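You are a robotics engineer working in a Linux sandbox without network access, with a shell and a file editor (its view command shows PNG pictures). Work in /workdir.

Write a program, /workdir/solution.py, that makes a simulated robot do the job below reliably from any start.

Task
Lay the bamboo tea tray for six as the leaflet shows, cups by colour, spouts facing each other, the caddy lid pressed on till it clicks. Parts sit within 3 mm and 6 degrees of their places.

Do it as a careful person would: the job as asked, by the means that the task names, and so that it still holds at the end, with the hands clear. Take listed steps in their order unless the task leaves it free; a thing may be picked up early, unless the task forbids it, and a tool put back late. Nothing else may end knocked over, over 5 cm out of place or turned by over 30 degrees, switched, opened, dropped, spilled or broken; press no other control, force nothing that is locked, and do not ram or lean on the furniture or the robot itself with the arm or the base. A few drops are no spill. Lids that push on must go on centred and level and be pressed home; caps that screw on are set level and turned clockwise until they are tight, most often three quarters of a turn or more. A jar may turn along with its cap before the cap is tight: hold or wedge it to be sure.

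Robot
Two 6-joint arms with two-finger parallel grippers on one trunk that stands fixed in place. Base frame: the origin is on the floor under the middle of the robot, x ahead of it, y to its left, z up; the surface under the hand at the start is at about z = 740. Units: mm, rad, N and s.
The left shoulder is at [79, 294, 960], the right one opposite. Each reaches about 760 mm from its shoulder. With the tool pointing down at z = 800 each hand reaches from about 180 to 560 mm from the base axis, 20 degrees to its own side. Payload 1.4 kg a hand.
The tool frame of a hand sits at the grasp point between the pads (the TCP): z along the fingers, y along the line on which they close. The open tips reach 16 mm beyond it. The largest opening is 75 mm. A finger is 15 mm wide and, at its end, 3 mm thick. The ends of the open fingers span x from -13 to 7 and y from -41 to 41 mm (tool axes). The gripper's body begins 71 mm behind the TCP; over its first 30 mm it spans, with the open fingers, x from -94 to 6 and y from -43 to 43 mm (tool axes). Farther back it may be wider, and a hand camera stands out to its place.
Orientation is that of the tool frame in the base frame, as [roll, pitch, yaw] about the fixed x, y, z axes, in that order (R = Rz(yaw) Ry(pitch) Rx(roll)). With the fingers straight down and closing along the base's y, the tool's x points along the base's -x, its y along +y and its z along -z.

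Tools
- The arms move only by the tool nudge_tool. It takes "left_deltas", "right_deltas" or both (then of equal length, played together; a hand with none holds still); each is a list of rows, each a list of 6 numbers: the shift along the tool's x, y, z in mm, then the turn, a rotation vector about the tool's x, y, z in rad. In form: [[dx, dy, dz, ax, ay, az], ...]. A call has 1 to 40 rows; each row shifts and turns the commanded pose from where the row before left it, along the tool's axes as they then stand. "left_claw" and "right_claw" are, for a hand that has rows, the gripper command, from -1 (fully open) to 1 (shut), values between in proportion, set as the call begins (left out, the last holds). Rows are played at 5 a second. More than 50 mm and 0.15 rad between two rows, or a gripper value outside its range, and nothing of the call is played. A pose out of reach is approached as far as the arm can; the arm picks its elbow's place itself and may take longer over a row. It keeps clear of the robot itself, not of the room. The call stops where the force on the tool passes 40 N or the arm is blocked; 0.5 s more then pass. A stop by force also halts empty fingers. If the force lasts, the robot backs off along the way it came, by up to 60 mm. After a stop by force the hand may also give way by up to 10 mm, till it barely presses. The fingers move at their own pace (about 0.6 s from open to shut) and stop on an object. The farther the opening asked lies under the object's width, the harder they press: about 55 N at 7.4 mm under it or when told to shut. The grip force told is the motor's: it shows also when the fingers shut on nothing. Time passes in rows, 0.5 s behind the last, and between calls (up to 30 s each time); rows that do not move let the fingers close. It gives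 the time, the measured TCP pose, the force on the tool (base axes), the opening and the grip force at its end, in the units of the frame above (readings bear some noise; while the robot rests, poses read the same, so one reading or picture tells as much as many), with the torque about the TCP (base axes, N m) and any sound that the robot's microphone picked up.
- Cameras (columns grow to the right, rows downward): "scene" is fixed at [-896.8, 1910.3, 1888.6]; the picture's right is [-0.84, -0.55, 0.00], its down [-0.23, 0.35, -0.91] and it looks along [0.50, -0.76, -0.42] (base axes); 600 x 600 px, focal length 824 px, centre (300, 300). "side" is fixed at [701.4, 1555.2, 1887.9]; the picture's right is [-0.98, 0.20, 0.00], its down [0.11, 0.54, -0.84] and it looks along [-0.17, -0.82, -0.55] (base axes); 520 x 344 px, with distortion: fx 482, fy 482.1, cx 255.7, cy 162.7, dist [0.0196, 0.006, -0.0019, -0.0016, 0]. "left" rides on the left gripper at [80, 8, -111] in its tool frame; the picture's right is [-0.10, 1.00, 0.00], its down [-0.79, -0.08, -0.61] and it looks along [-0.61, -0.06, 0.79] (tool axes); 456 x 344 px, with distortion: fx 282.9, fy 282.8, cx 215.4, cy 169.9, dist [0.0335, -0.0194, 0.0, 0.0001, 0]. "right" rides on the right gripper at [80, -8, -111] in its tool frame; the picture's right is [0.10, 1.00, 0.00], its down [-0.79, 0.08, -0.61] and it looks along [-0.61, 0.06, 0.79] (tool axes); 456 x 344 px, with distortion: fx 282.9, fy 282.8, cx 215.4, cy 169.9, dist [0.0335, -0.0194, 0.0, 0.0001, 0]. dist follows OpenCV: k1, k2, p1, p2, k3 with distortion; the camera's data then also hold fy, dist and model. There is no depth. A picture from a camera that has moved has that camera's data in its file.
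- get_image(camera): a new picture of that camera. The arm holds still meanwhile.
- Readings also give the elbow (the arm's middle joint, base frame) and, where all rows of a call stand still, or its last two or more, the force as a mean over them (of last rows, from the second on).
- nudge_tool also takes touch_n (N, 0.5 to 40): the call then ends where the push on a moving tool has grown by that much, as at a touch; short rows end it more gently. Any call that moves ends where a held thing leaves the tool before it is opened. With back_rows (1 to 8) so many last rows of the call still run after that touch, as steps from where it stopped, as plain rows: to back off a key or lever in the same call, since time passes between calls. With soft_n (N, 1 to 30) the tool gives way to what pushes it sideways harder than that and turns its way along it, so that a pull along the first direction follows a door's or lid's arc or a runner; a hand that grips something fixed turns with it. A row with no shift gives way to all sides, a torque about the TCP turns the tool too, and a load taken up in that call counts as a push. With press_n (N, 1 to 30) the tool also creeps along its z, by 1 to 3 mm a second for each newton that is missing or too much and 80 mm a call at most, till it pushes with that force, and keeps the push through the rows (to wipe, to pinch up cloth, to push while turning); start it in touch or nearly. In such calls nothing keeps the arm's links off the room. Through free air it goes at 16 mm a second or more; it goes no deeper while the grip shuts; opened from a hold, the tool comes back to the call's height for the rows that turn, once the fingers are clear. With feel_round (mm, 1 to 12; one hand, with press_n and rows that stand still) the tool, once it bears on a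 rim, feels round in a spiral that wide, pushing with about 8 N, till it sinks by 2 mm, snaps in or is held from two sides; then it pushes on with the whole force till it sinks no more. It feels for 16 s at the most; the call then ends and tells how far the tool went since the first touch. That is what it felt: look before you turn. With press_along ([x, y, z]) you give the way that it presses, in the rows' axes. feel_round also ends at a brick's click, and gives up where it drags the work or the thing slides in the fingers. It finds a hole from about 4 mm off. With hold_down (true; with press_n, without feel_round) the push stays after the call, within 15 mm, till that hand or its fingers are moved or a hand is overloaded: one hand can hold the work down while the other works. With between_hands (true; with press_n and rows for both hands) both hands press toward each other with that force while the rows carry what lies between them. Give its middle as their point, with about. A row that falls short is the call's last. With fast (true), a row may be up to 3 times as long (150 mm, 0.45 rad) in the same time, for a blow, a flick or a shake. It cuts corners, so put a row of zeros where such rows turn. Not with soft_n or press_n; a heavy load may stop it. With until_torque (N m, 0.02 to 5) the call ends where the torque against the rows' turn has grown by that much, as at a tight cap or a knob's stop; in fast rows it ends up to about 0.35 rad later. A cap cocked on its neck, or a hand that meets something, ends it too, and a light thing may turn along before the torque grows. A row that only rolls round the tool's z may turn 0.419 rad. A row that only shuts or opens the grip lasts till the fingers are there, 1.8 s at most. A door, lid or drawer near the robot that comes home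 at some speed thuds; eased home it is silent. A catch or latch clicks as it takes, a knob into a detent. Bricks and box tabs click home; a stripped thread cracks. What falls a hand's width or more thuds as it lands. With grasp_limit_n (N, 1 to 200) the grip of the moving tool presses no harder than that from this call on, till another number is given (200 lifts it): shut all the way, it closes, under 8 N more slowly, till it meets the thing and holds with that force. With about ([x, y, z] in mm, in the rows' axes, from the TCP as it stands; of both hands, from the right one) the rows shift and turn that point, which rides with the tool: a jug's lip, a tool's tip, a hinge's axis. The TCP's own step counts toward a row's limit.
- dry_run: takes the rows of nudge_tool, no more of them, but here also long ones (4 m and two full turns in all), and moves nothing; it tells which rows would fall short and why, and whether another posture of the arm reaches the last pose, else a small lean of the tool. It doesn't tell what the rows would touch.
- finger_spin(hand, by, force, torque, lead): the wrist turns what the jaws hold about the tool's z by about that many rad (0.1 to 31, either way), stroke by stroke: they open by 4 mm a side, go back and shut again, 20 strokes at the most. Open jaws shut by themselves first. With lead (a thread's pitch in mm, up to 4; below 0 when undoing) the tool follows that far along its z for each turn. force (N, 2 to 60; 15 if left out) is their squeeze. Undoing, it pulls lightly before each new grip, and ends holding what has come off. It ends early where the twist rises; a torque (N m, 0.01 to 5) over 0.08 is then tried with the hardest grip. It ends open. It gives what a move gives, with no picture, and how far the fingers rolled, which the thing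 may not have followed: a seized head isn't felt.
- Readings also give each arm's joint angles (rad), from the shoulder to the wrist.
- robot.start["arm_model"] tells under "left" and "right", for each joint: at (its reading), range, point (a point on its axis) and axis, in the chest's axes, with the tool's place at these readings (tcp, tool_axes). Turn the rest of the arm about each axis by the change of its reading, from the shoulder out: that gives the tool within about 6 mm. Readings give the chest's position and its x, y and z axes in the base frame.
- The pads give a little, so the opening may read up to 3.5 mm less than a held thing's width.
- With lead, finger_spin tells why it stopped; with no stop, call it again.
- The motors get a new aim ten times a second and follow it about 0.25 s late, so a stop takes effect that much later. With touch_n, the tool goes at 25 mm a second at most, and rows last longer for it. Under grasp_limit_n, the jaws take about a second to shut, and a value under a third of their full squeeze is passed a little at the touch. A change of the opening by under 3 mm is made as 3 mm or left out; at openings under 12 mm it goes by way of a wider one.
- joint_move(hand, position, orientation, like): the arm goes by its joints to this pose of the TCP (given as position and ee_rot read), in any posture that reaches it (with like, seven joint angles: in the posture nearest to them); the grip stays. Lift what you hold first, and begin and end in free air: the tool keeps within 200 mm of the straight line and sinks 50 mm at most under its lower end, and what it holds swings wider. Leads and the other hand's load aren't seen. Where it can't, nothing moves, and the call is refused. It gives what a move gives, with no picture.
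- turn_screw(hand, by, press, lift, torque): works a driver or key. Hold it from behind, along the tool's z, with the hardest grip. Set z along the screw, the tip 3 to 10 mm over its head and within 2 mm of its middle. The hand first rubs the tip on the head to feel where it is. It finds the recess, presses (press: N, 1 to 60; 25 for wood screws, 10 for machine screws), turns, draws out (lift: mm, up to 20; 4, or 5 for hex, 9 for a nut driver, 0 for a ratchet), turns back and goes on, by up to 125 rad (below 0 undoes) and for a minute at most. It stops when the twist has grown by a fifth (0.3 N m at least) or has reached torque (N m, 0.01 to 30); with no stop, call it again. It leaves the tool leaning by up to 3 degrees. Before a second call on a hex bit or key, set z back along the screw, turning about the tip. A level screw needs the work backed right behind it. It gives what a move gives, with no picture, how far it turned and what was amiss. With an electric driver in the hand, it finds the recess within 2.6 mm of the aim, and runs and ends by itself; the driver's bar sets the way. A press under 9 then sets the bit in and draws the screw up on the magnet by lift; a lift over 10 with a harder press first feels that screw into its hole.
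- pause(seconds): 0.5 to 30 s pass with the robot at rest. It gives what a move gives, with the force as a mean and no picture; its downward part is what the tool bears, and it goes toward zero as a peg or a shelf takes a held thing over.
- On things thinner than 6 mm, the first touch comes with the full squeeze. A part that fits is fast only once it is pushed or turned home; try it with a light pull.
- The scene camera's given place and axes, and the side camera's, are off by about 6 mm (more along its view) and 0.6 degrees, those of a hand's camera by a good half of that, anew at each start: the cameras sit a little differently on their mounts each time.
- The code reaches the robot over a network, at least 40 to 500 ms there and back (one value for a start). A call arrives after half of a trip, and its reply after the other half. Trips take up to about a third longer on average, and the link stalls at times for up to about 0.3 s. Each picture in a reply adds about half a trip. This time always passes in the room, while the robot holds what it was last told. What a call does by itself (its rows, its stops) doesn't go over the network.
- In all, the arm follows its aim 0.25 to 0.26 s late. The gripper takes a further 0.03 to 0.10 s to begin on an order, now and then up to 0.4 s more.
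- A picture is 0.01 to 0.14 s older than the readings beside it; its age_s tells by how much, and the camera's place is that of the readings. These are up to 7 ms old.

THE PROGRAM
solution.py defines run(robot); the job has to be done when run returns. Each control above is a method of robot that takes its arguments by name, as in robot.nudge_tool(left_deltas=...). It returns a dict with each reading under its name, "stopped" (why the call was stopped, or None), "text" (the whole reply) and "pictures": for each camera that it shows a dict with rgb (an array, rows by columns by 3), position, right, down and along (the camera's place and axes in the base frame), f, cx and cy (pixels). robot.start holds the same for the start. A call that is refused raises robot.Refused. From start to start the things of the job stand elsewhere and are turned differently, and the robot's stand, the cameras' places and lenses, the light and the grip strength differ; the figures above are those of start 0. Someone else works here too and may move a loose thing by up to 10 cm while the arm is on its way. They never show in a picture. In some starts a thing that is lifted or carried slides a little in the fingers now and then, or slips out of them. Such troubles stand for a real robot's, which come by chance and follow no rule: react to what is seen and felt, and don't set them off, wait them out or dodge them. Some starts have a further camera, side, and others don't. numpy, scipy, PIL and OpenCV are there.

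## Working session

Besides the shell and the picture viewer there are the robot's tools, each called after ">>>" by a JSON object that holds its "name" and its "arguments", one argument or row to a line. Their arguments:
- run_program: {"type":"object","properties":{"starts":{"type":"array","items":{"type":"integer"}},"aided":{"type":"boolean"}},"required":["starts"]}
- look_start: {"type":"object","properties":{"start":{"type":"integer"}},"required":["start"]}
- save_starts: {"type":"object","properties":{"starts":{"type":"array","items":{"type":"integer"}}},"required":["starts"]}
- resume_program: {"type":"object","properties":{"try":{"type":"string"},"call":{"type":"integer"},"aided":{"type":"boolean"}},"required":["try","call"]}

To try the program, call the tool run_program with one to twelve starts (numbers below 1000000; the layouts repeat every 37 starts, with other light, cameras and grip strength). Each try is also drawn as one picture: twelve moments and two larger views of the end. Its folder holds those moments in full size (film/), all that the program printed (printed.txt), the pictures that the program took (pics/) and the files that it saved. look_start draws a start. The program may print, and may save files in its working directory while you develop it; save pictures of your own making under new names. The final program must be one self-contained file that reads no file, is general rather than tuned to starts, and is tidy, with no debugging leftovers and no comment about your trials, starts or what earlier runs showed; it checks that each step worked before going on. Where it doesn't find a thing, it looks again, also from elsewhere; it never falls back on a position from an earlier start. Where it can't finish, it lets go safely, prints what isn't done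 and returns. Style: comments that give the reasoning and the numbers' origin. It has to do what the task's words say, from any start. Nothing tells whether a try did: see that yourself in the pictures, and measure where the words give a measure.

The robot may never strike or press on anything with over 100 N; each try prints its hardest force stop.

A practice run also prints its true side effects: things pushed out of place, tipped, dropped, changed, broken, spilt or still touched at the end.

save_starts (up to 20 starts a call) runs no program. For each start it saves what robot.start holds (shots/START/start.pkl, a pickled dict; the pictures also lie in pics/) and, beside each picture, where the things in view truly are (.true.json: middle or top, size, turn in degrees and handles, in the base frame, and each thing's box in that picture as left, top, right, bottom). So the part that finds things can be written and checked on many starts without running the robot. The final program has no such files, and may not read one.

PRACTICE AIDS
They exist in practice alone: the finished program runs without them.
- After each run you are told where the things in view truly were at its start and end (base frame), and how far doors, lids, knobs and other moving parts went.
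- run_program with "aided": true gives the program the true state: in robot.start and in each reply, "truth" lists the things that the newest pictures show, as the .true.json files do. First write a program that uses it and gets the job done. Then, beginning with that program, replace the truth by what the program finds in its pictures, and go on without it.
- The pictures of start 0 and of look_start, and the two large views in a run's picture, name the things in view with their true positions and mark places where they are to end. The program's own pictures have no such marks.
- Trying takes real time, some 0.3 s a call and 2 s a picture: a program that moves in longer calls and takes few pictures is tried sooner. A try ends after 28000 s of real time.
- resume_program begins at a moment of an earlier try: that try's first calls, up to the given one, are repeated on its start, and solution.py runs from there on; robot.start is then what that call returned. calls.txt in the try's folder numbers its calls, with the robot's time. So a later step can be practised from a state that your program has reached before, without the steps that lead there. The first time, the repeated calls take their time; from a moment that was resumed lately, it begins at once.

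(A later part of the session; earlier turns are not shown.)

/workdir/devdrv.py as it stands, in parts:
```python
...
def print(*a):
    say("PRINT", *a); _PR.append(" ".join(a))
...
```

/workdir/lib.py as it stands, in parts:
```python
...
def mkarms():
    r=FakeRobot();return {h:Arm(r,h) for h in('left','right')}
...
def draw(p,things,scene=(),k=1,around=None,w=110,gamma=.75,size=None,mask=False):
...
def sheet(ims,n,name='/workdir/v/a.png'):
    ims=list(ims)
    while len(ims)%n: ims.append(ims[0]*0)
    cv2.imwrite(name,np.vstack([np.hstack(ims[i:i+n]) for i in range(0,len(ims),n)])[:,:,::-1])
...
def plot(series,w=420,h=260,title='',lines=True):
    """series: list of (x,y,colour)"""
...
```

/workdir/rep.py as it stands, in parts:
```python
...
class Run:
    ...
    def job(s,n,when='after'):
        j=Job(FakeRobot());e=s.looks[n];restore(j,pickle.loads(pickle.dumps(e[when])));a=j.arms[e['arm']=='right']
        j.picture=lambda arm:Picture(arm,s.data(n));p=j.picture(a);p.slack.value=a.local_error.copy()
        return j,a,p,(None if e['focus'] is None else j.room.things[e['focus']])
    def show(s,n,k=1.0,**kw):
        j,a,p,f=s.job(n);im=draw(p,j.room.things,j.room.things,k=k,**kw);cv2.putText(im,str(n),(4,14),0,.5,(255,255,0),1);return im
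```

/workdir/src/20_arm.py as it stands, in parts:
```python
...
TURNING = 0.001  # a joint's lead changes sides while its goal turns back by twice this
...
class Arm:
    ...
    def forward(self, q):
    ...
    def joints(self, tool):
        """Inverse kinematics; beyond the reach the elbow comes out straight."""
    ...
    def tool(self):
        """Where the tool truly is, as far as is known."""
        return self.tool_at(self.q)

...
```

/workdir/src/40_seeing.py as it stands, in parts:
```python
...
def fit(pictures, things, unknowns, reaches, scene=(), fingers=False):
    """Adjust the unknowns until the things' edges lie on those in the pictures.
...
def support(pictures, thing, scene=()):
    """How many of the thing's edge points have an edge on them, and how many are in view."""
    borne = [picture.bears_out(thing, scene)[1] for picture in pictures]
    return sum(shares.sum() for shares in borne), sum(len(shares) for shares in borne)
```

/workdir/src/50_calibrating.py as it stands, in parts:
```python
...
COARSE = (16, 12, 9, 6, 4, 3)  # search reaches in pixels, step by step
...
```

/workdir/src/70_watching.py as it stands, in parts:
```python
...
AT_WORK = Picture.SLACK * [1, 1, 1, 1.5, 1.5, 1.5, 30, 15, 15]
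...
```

```bash
cd /workdir; cat > seg.sh <<'EOF'
#!/bin/bash
# seg.sh run from to: log lines between two call numbers
awk -v a=$2 -v b=$3 '{n=substr($2,2)+0} $2 ~ /^#/ && n>=a && n<=b' runs/$1/dev.txt | sed -E 's/^ *[0-9.]+ //; s/ +/ /g; s/\[ /[/g; s/over seat\(rad,tan,z\)/seat/' | cut -c1-${4:-150}
EOF
chmod +x seg.sh; ./seg.sh 020_start6 88 97; echo; ./seg.sh 020_start6 126 177 | grep -v move; echo; ./seg.sh 020_start7 188 198; echo; ./seg.sh 020_start10 205 213; echo; ./seg.sh 020_start11 42 55
```

```text
#88 move 2 err [0.5 -1.4 0.9] turn 6
#88 lower 0.4
#89 grip 0 -> 47.9 force [1.8 -0.3 1.4]
#90 move 7 err [-1.7 -1.6 -1.8] turn 9
#91 move 14 err [2.2 -3. -0.5] turn 1
#92 look tool[-0.9 0.5 -0.2] held[0.6 0. -1.4][0.1 -0.1 -0. ] sup 126/162 | seat[0.1 -2.4 32.2] lean 0.3 tray 141/182 
#92 line up [0. -0. -0.] q [-58.9 105.5 55.9 97.9 -12. 12.3]
#93 move 3 err [-3.7 -1.5 -14.9] turn 27
#94 look tool[0.1 -0.4 0.6] held[-0.2 -0.1 0.5][0.1 0.4 -0.1] sup 126/161 | seat[-2.7 -2.1 0.3] lean 1.9 tray 158/208 
#95 move 9 err [1. 1.8 13.9] turn 20
#96 look tool[1.5 1.5 -1.8] held[0.1 0.1 -0.1][-0.1 0.1 0. ] sup 120/161 | seat[0.6 4.2 16.6] lean 0.6 tray 151/192 
#97 move 7 err [0.5 1.7 -0.9] turn 20
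#97 PRINT Trying again, as something is in the way of the infuser.
#97 PLAN infuser [545.1 -28.5 844.8] held left cost 0.9 tilt -0.30 

#128 look tool[0.3 -0.9 0.1] held[3.4 0.3 -0.7][-0.4 -0.6 0.2] sup 63/70 | seat[-2.6 2.4 28.1] lean 0.9 tray 143/176 
#128 line up [-0.1 0.1 -0. ] q [-60.3 100.6 73.5 85.4 0.6 -10.2]
#130 look tool[-0.5 0.1 0.4] held[-0.1 -0.1 0.1][-0. -0.2 0. ] sup 61/68 | seat[-1.7 0.5 15. ] lean 0.0 tray 149/184 
#132 look tool[-0.8 0.4 -1. ] held[-0.1 0. 0.2][0.1 -0.1 -0. ] sup 61/68 | seat[-1.9 0.4 3.7] lean 0.3 tray 158/195 
#134 look tool[0.5 0.1 0. ] held[0. -0. -0.][-0. 0.1 0. ] sup 62/68 | seat[-0.4 1.1 3.7] lean 0.3 tray 157/194 
#136 look tool[-0.3 0.1 -0.4] held[-0. 0. -0.][0. -0.1 -0. ] sup 62/68 | seat[-1.7 0.4 3.3] lean 0.4 tray 157/196 
#138 look tool[0. -0. 0.] held[-0. -0. 0.1][0. 0. -0.] sup 61/69 | seat[-0.2 1.6 4.5] lean 0.4 tray 154/191 
#140 look tool[-0.2 -0.2 -0.2] held[0.1 0. -0.2][0.1 0.1 -0. ] sup 62/69 | seat[0.6 -1.7 4.9] lean 0.0 tray 154/190 
#142 look tool[0.6 -0.1 0.3] held[-0.1 -0. 0.1][0. -0. -0.] sup 64/69 | seat[-0.3 0.4 5.3] lean 0.1 tray 156/193 
#144 lower 9.9
#145 look tool[-0.1 0.3 0.2] held[0. 0. -0.1][-0. -0. 0.] sup 64/69 | seat[1.8 -0.4 2.7] lean 0.3 tray 152/189 
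#146 line up [-0.8 0.5 0. ] q [-60.5 106.1 71.5 83.3 0.1 -10.5]
#148 look tool[-0.2 -0.2 -0.1] held[0. -0. 0.1][0. 0.1 -0. ] sup 64/69 | seat[-0.1 -0.2 6. ] lean 0.2 tray 153/191 
#152 lower 0.7
#153 look tool[0.4 0.1 0.9] held[0.1 0. -0.2][-0.2 0.3 0.1] sup 58/69 | seat[1.4 -2.1 -5.7] lean 0.3 tray 159/199 
#154 line up [-0.8 0.5 0. ] q [-60.9 104.4 71.9 84. 0.2 -10.4]
#156 look tool[-0.3 0.1 -0.8] held[-0.1 -0. 0.2][0.1 -0.4 -0.1] sup 63/69 | seat[1. 1.3 3.4] lean 0.1 tray 157/193 
#158 look tool[-0.1 -0. -0.2] held[-0.1 0. 0.1][0.1 -0.1 -0. ] sup 61/68 | seat[-0.6 -1.4 3.6] lean 0.3 tray 159/195 
#160 look tool[-0.2 -0.1 0.1] held[0.1 0. -0.1][-0. 0.1 0. ] sup 61/68 | seat[-1.7 -0.8 3.9] lean 0.3 tray 158/196 
#162 look tool[0.4 -0.1 0.2] held[0. -0. 0.][0. 0. -0.] sup 63/69 | seat[-1.7 -0.3 5.3] lean 0.4 tray 157/192 
#163 lower 12.8
#164 look tool[-0. -0.1 0.3] held[-0. -0. 0.1][-0. 0. 0.] sup 64/69 | seat[0.8 -0.4 5.6] lean 0.1 tray 153/191 
#165 line up [-1.1 1.1 0. ] q [-60.6 105.5 70.7 84.3 0.2 -10.3]
#167 look tool[-0.1 0.3 -0.4] held[0. -0. -0.1][-0.1 0. 0. ] sup 64/69 | seat[-0.9 0.8 5.9] lean 0.2 tray 154/192 
#173 lower 0.2
#174 look tool[0.5 -0.4 1.4] held[0. 0. -0.1][-0.1 0.4 0. ] sup 55/69 | seat[2.2 -0.9 -5.9] lean 0.3 tray 158/199 
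#175 grip 26 -> 25.8 force [-0.8 0.2 0.9]
#177 look tool[-0.6 0.8 -0.3] focus[1.4 -0.6 0.3] sup 50/68 tray 139/172 
#177 SITS teapot lid False [3.9 -0.3 0.8] nominal 3.0 lean 2.0 hops 12 dips 4

#188 move 9 err [-1. -0.5 -0.7] turn 10
#189 look tool[0.5 0.3 -0.2] held[0. -0. -0.1][0.1 -0. -0. ] sup 89/102 | seat[-0.7 -0.7 3.7] lean 0.5 tray 138/180 
#190 move 9 err [-0.1 -0.6 -0.2] turn 8
#191 look tool[-0.8 -0.3 -0.1] held[-0. 0. 0.][-0.1 0. 0. ] sup 89/102 | seat[-0.6 -0.3 4.2] lean 0.4 tray 137/179 
#192 move 2 err [0.6 -0.6 1. ] turn 7
#193 move 2 err [-0.1 -0.4 0.1] turn 7
#194 move 2 err [-0.4 -0.4 -0.6] turn 7
#194 lower 0.7
#195 look tool[0.3 -0.2 -0. ] held[-0.2 0. 0.2][-0.1 -0.1 0. ] sup 87/103 | seat[-0.8 -0.4 -7.2] lean 0.3 tray 147/189 
#196 grip 69 -> 69.0 force [-0.9 0. 0.5]
#197 move 7 err [0.4 -0.9 1.4] turn 9
#198 look tool[0.2 0.5 -1.1] focus[-0.9 -1.1 0.9] sup 103/115 tray 140/175 
#198 SITS strainer False [-1.7 1.4 2.7] nominal 2.1 lean 0.9 hops 3 dips 1

#205 look tool[0.1 0.2 -1.7] focus[-0.7 0.4 -0.7] sup 90/111 tray 132/157 
#205 SITS strainer True [-0.2 0.3 0.3] nominal 1.0 lean 0.5 hops 3 dips 1
#205 PLAN caddy [573.7 -235.5 740.1] right cost 0.6 tilt 0.20 
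#206 move 10 err [-4.6 1.5 -15.4] turn 34
#207 look tool[-1.4 0. -1.2] focus[-0. 0. 0.2] sup 150/181 tray 70/84 
#208 move 8 err [0.7 0.7 0.3] turn 6
#209 move 4 err [1.7 -1. 2.8] turn 8
#210 move 3 err [2.4 -1.8 4.8] turn 12
#211 move 3 err [3.7 -1.8 8.2] turn 19
#212 move 3 err [4.9 -1.8 11.5] turn 23
#212 lower 5.0
#213 move 7 err [4.9 -1.9 13.4] turn 29
#213 PRINT Trying again, as a finger has met something.

#42 move 14 err [-3. -0.7 -6.2] turn 16
#43 look tool[-0.3 -0.7 -0.5] focus[0.2 0.2 0. ] sup 133/181 tray 0/0 
#44 move 9 err [-4.5 0.2 -13.9] turn 22
#45 move 10 err [-0.9 -0.8 -6.1] turn 27
#46 move 4 err [-0.7 -0.8 -1.1] turn 27
#47 move 3 err [-0.5 -1. -1.2] turn 27
#48 move 4 err [-2.2 -0.8 -0.9] turn 34
#49 move 2 err [0.1 -0.8 1.5] turn 24
#50 move 2 err [0.9 -1. 3.9] turn 20
#51 move 2 err [-0.6 -1. -0.1] turn 26
#51 lower -3.9
#52 grip 0 -> 59.0 force [-0.8 -0.4 -0.2]
#53 move 7 err [7. -0.9 35.5] turn 24
#54 move 13 err [-3.1 -2.3 -12.9] turn 25
#55 look tool[-1.1 0.5 -0.1] held[-0.5 0.4 0.6][-0.9 0.8 -0.2] sup 115/171 tray 48/269 ['tray', 'teapot lid']
#55 PRINT Trying again, as the tray is not where it was.
```

```bash
cd /workdir; cat > f7.py <<'EOF'
from rep import *
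np.set_printoptions(precision=0)
for run,ns in(('020_start6',(92,94,96)),('020_start10',(202,205,207)),('020_start11',(43,55))):
    r=Run(run)
    for n in ns:
        if n not in r.looks: continue
        e=r.looks[n];d=e['before']['arms'][e['arm']=='right'];a=mkarms()[e['arm']]
        print(run,n,'goal',1000*d['goal'],'q-goal',1000*(d['q']-d['goal']),'side',np.round((d['goal']-d['trail'])/TURNING,1).tolist(),'cmd-goal',1000*(a.joints(d['command'])-d['goal']))
EOF
python3 f7.py; ./seg.sh 020_start10 196 206; sed -n 1,8p runs/020_start10/calls.txt | cut -c1-300
```

```text
020_start6 92 goal [-584. 1035.  596.  964. -122.  129.] q-goal [ -6.  21. -37.  16.   2.  -6.] side [-1.0, 1.0, -1.0, 1.0, -1.0, 1.0] cmd-goal [ -9.  26. -22.  13.  -5.   5.]
020_start6 94 goal [-586. 1044.  649.  907. -119.  128.] q-goal [-3. 24.  5. -3.  3. -4.] side [-1.0, 1.0, 1.0, -1.0, 1.0, -0.5] cmd-goal [-10.  31.  29. -21.   9.  -6.]
020_start6 96 goal [-585. 1027.  723.  849. -119.  128.] q-goal [  4. -31.  11.   0.  -1.   1.] side [-1.0, -1.0, 1.0, -1.0, 0.0, 0.0] cmd-goal [ -4.  -1. -72.  56.  -2.   3.]
020_start10 202 goal [ 526.  892. 1130.  676.  138. -313.] q-goal [-3.  3. -6.  7.  5. -2.] side [-0.9, 1.0, 1.0, -1.0, 0.0, 0.0] cmd-goal [-6. 18.  8. -6.  0.  0.]
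020_start10 205 goal [ 526.  861. 1004.  831.  138. -313.] q-goal [-4. -3. -3.  1.  6. -2.] side [-1.0, -1.0, -1.0, 1.0, 0.2, -0.5] cmd-goal [ -7. -17. -10.   8.   1.  -3.]
020_start10 207 goal [ 129. 1012.  858. 1005.   -1.   19.] q-goal [ 1. 31.  3.  1.  6.  1.] side [-1.0, 1.0, 1.0, -1.0, -1.0, 1.0] cmd-goal [ -5.  38.  23. -18.  -2.   7.]
020_start11 43 goal [ 117. 1184.  621.  703. -226.  316.] q-goal [-0.  5.  9.  1. -3. -1.] side [-1.0, -0.2, 1.0, -1.0, -1.0, 1.0] cmd-goal [-7.  2. 10. -3. -9.  6.]
020_start11 55 goal [-651.  707. 1430.  558.  426. -827.] q-goal [  2.  22.   9. -13. -18.   2.] side [-1.0, -1.0, 1.0, -1.0, 1.0, -1.0] cmd-goal [ -6.  -1.  21. -21.  -6.  -6.]
#196 look tool[-0.4 -0.4 0. ] held[-0. -0. 0.][0.1 -0. -0. ] sup 88/97 | seat[-1.6 0.5 3.2] lean 0.2 tray 140/186 
#197 move 9 err [-1.1 -0.1 0.4] turn 6
#198 look tool[0.5 0.3 -0.3] held[0. -0. -0.1][-0. 0. 0.] sup 87/97 | seat[-0.8 0.3 4.7] lean 0.1 tray 132/171 
#199 move 2 err [-0.7 -0.3 -0.4] turn 6
#200 move 2 err [-0.5 -0.4 -0.2] turn 6
#201 move 2 err [-0.4 -0.5 -0.2] turn 6
#201 lower -0.0
#202 look tool[-0.1 -0.3 0.1] held[0.1 0. -0.1][0. 0.1 0. ] sup 86/97 | seat[-0.7 -0.5 -7.6] lean 0.1 tray 161/214 
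#203 grip 69 -> 68.6 force [0.3 -0.2 0.2]
#204 move 7 err [0.8 -1.1 2.4] turn 7
#205 look tool[0.1 0.2 -1.7] focus[-0.7 0.4 -0.7] sup 90/111 tray 132/157 
#205 SITS strainer True [-0.2 0.3 0.3] nominal 1.0 lean 0.5 hops 3 dips 1
#205 PLAN caddy [573.7 -235.5 740.1] right cost 0.6 tilt 0.20 
#206 move 10 err [-4.6 1.5 -15.4] turn 34
1 0.1 s get_image
2 0.3 s get_image
3 2.9 s nudge_tool
4 4.8 s nudge_tool
5 4.9 s get_image
6 6.9 s nudge_tool
7 7.0 s get_image
8 9.8 s nudge_tool
```

```bash
cd /workdir; cat > f8.py <<'EOF'
from rep import *
import re
rows=[]
for d in sorted(glob.glob('runs/019_*')+glob.glob('runs/020_*')):
    r=Run(os.path.basename(d));L=open(d+'/dev.txt').read().split('\n')
    for i,l in enumerate(L):
        if ' look ' in l and ' move ' in L[i-1]:
            n=int(l.split()[1][1:]);rowsn=int(L[i-1].split()[3])
            kind=0 if ('PLAN' in L[i-2] or 'PLAN' in L[i-3]) and 'focus' in l else 1 if 'line up' in L[i+1] and 'move' in L[i-2] else 2 if rowsn<6 and 'held' in l and 'lower' not in L[i-1] else 3 if rowsn==7 and 'grip' in L[i-2] else 4
            e=r.looks[n];a=e['before']['arms'][e['arm']=='right'];s=(a['goal']-a['trail'])/TURNING
            rows.append((kind,*a['goal'][1:3],*s[1:3],*(1000*(a['q']-a['goal'])[1:3])))
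R=np.array(rows);ims=[]
for k,nm in enumerate(('route pick','route held','glide','rise')):
    X=R[R[:,0]==k]
    for j,jn in((0,'sh'),(1,'el')):
        ser=[(X[m,1],X[m,5+j].clip(-40,40),c) for m,c in((X[:,3+j]>.5,(255,0,0)),(X[:,3+j]<-.5,(0,0,255)),(abs(X[:,3+j])<=.5,(0,160,0))) if m.any()]
        ims.append(plot(ser,w=250,h=220,title=nm+' '+jn,lines=False))
sheet(ims,4)
EOF
rm -f v/a.png; python3 f8.py
```

```text
(no output)
```

View /workdir/v/a.png

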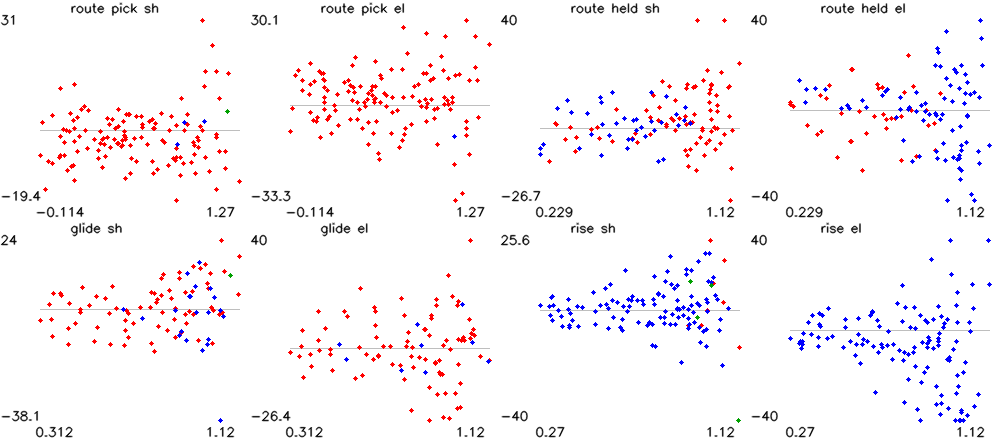

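```bash
cd /workdir; cat >> f8.py <<'EOF'
rows=[];A=mkarms()['left']
for d in sorted(glob.glob('runs/019_*')+glob.glob('runs/020_*')):
    r=Run(os.path.basename(d));L=open(d+'/dev.txt').read().split('\n')
    for i,l in enumerate(L):
        if ' look ' in l and ' move ' in L[i-1]:
            n=int(l.split()[1][1:]);rowsn=int(L[i-1].split()[3])
            kind=0 if ('PLAN' in L[i-2] or 'PLAN' in L[i-3]) and 'focus' in l else 1 if 'line up' in L[i+1] and 'move' in L[i-2] else 2 if rowsn<6 and 'held' in l and 'lower' not in L[i-1] else 3 if rowsn==7 and 'grip' in L[i-2] else 4
            e=r.looks[n];a=e['before']['arms'][e['arm']=='right'];s=(a['goal']-a['trail'])/TURNING
            dz=(A.forward(a['q'])-A.forward(a['goal']))[2,3]
            rows.append((kind,*a['goal'][1:3],*s[1:3],dz,'020' in d))
            if abs(dz)>9: print(d[5:],n,kind,rowsn,np.round(a['goal'][1:4],2),s[1:3],round(dz,1),np.round(1000*(a['q']-a['goal'])[1:4]))
R=np.array(rows);ims=[]
for k,nm in enumerate(('route pick','route held','glide','rise','other')):
    X=R[R[:,0]==k]
    ims.append(plot([(X[m,1],X[m,5].clip(-20,20),c) for m,c in((X[:,3]>.5,(255,0,0)),(X[:,3]<-.5,(0,0,255)),(abs(X[:,3])<=.5,(0,160,0))) if m.any()],w=330,h=220,title=nm,lines=False))
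sheet(ims,3)
EOF
rm -f v/a.png; python3 f8.py
```

```text
019_start0 372 4 15 [0.85 1.02 1.07] [1. 1.] -10.7 [18. 10. -5.]
019_start0 894 4 15 [0.85 1.02 1.08] [1. 1.] -10.2 [21.  3.  3.]
019_start1 668 4 8 [0.43 1.56 0.52] [1. 1.] 9.2 [-19.  -3.   8.]
019_start1 749 4 8 [0.43 1.56 0.52] [1. 1.] 9.4 [-12. -13.   9.]
020_start10 180 3 7 [1.12 0.67 1.26] [-0.22 -1.  ] 11.1 [-51.  60. -47.]
020_start10 207 0 10 [1.01 0.86 1.01] [1. 1.] -16.1 [31.  3.  1.]
020_start11 55 4 13 [0.71 1.43 0.56] [-1.  1.] -13.1 [ 22.   9. -13.]
020_start6 83 3 7 [1.03 0.86 0.75] [-1. -1.] 9.1 [  4. -38.  18.]
020_start6 94 2 3 [1.04 0.65 0.91] [1. 1.] -15.1 [24.  5. -3.]
020_start6 96 4 9 [1.03 0.72 0.85] [-1.  1.] 14.0 [-31.  11.   0.]
020_start6 99 2 1 [1.04 0.59 0.97] [-1.  1.] 9.8 [-38.  42. -26.]
```

View /workdir/v/a.png

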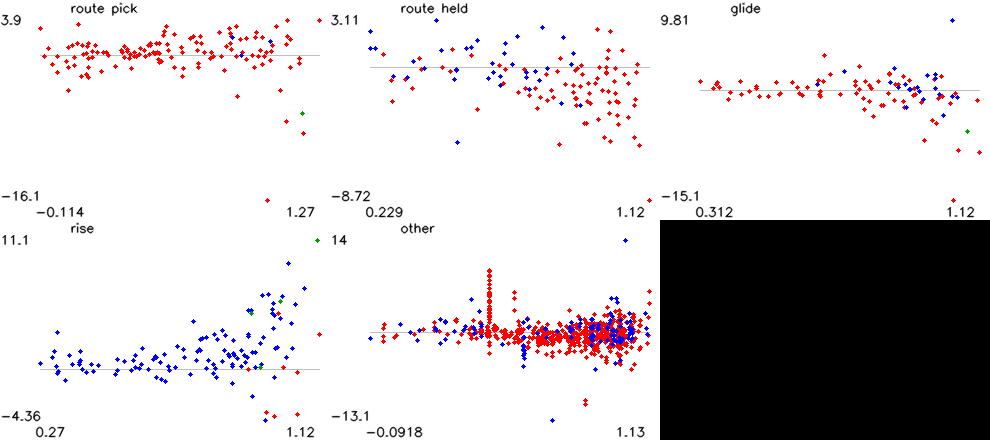

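```bash
cd /workdir; cat > f7.py <<'EOF'
from rep import *
np.set_printoptions(precision=0)
r=Run('020_start6')
for n in [n for n in r.looks if 128<=n<=177]:
        e=r.looks[n];d=e['before']['arms'][e['arm']=='right'];a=mkarms()[e['arm']]
        print(n,'goal',1000*d['goal'][:4],'q',1000*d['q'][:4],'q-goal',1000*(d['q']-d['goal'])[:4],'side',np.round((d['goal']-d['trail'])/TURNING,1)[:4].tolist(),'cmd-goal',1000*(a.joints(d['command'])-d['goal'])[:4])
EOF
python3 f7.py; ./seg.sh 020_start6 141 174 | grep -E "move|lower"|tr '\n' ';'
```

```text
128 goal [-607. 1005.  732.  857.] q [-603. 1006.  735.  854.] q-goal [ 5.  0.  3. -3.] side [-1.0, 1.0, -1.0, 1.0] cmd-goal [-6. 18. -7.  6.]
130 goal [-604. 1049.  701.  859.] q [-603. 1048.  703.  863.] q-goal [ 2. -1.  2.  3.] side [1.0, 1.0, -1.0, 1.0] cmd-goal [ 7. 19. -8.  7.]
132 goal [-604. 1048.  746.  816.] q [-604. 1062.  714.  842.] q-goal [ -0.  15. -32.  27.] side [-1.0, -1.0, 1.0, -1.0] cmd-goal [ -7. -21.  12.  -8.]
134 goal [-605. 1056.  726.  827.] q [-603. 1068.  703.  845.] q-goal [  2.  13. -23.  18.] side [-1.0, -1.0, 1.0, -1.0] cmd-goal [ -5. -20.  12.  -9.]
136 goal [-605. 1053.  731.  825.] q [-604. 1070.  700.  851.] q-goal [  1.  16. -31.  26.] side [-1.0, -1.0, 1.0, -1.0] cmd-goal [ -6. -22.  16. -11.]
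138 goal [-605. 1057.  722.  829.] q [-602. 1077.  680.  861.] q-goal [  2.  20. -42.  31.] side [-1.0, -1.0, 1.0, -1.0] cmd-goal [ -5. -19.   9.  -7.]
140 goal [-605. 1056.  725.  828.] q [-608. 1067.  700.  845.] q-goal [ -3.  11. -25.  16.] side [-1.0, -1.0, 1.0, -1.0] cmd-goal [ -9. -17.   4.  -4.]
142 goal [-604. 1055.  725.  828.] q [-604. 1063.  705.  847.] q-goal [  0.   8. -20.  18.] side [-1.0, -1.0, 1.0, -1.0] cmd-goal [ -7. -21.  11.  -8.]
145 goal [-604. 1054.  754.  800.] q [-605. 1065.  717.  826.] q-goal [ -1.  10. -37.  26.] side [-1.0, -1.0, 1.0, -1.0] cmd-goal [ -7. -19.   8.  -6.]
148 goal [-605. 1047.  743.  819.] q [-606. 1066.  697.  851.] q-goal [ -1.  19. -46.  32.] side [-1.0, -1.0, 1.0, -1.0] cmd-goal [ -7. -17.   2.  -2.]
153 goal [-605. 1048.  791.  770.] q [-609. 1053.  776.  776.] q-goal [ -4.   6. -16.   6.] side [-1.0, -0.2, 1.0, -1.0] cmd-goal [-7. -3.  8. -6.]
156 goal [-605. 1044.  752.  813.] q [-603. 1066.  710.  838.] q-goal [  2.  22. -42.  25.] side [-1.0, -1.0, 1.0, -1.0] cmd-goal [ -5. -15.   1.  -3.]
158 goal [-604. 1041.  755.  814.] q [-608. 1063.  712.  844.] q-goal [ -3.  22. -42.  30.] side [-1.0, -1.0, 1.0, -1.0] cmd-goal [ -9. -18.   9.  -7.]
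160 goal [-604. 1040.  755.  814.] q [-606. 1057.  722.  839.] q-goal [ -2.  17. -33.  25.] side [-1.0, -1.0, 1.0, -1.0] cmd-goal [ -8. -20.  12.  -9.]
162 goal [-604. 1043.  750.  816.] q [-605. 1054.  723.  841.] q-goal [ -1.  11. -27.  25.] side [-1.0, -1.0, 1.0, -1.0] cmd-goal [ -7. -22.  14.  -9.]
164 goal [-604. 1043.  766.  800.] q [-606. 1059.  716.  837.] q-goal [ -2.  16. -50.  37.] side [-1.0, -1.0, 1.0, -1.0] cmd-goal [ -7. -19.   8.  -7.]
167 goal [-603. 1035.  767.  807.] q [-604. 1048.  734.  831.] q-goal [ -0.  13. -33.  24.] side [-1.0, -1.0, 1.0, -1.0] cmd-goal [ -6. -17.   3.  -3.]
174 goal [-603. 1037.  819.  753.] q [-607. 1046.  793.  763.] q-goal [ -4.   9. -26.  11.] side [-1.0, 1.0, 1.0, -1.0] cmd-goal [-7. 19.  8. -7.]
177 goal [-603. 1056.  604.  949.] q [-607. 1075.  570.  965.] q-goal [ -4.  18. -34.  16.] side [-0.3, 1.0, -1.0, 1.0] cmd-goal [ -2.  20. -10.   7.]
#141 move 8 err [-0.8 0.1 0.5] turn 6;#143 move 2 err [0.7 -0.4 1.6] turn 3;#144 move 2 err [1.6 -0.8 4.6] turn 2;#144 lower 9.9;#146 move 3 err [0.6 -0.5 -0.9] turn 2;#147 move 8 err [0.7 0. 1.8] turn 7;#149 move 2 err [-0.1 -1.5 -0.6] turn 10;#150 move 3 err [1.3 -1.6 -0.6] turn 5;#151 move 1 err [1.9 -2. 0.7] turn 5;#152 move 1 err [1.9 -1.9 1.4] turn 6;#152 lower 0.7;#154 move 4 err [1. -2. 4.9] turn 8;#155 move 8 err [1.5 1.4 -0.2] turn 6;#157 move 8 err [0.2 -1.2 -0.7] turn 10;#159 move 8 err [-0.4 -0.7 -0.8] turn 10;#161 move 8 err [-1.2 -0.3 0.6] turn 10;#163 move 2 err [1.2 -0.4 4.6] turn 5;#163 lower 12.8;#165 move 2 err [2.4 -0.7 5.1] turn 6;#166 move 8 err [0.6 0.5 1.7] turn 5;#168 move 2 err [1.6 0.3 2.4] turn 5;#169 move 2 err [0.9 -0.5 -2.1] turn 4;#170 move 2 err [1.9 -0.9 -1.2] turn 5;#171 move 1 err [1.3 -1.2 1.4] turn 4;#172 move 2 err [3.3 -1.3 2.5] turn 8;#173 move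 1 err [3. -1.2 2.6] turn 7;#173 lower 0.2;
```

```bash
cd /workdir; cat > f9.py <<'EOF'
from rep import *
r=Run('020_start11');j,a,p,f=r.job(55);print(a.q, a.joint_error.value[:6]*1000)
im=[r.show(55,1.1)]
p.slack.spread=AT_WORK*3;S=[t for t in j.room.things if not t.hand];fit([p],S,[p.slack],(24,20)+COARSE,j.room.things);print(support([p],S[0],j.room.things),(p.tool()-a.tool())[:3,3],p.slack.value*[1e3,1e3,1e3,1e3,1e3,1e3,1,1,1])
r=Run('020_start7');j,a,p,f=r.job(198);im.append(draw(p,[f,j.seats[3].part],j.room.things,around=f,w=130,size=378))
cv2.imwrite('v/a.png',np.hstack(im)[:,:,::-1])
EOF
rm -f v/a.png; python3 f9.py
```

```text
[-0.65  0.73  1.44  0.55  0.41 -0.82] [ 0.05  9.01  2.01 43.33 15.71 -7.2 ]
(np.float64(51.572165120552725), 273) [-2.99 -0.87  0.6 ] [-1.03 -0.36 -0.27 -1.32  7.96 -0.82 -4.89 -0.73 -0.09]
```

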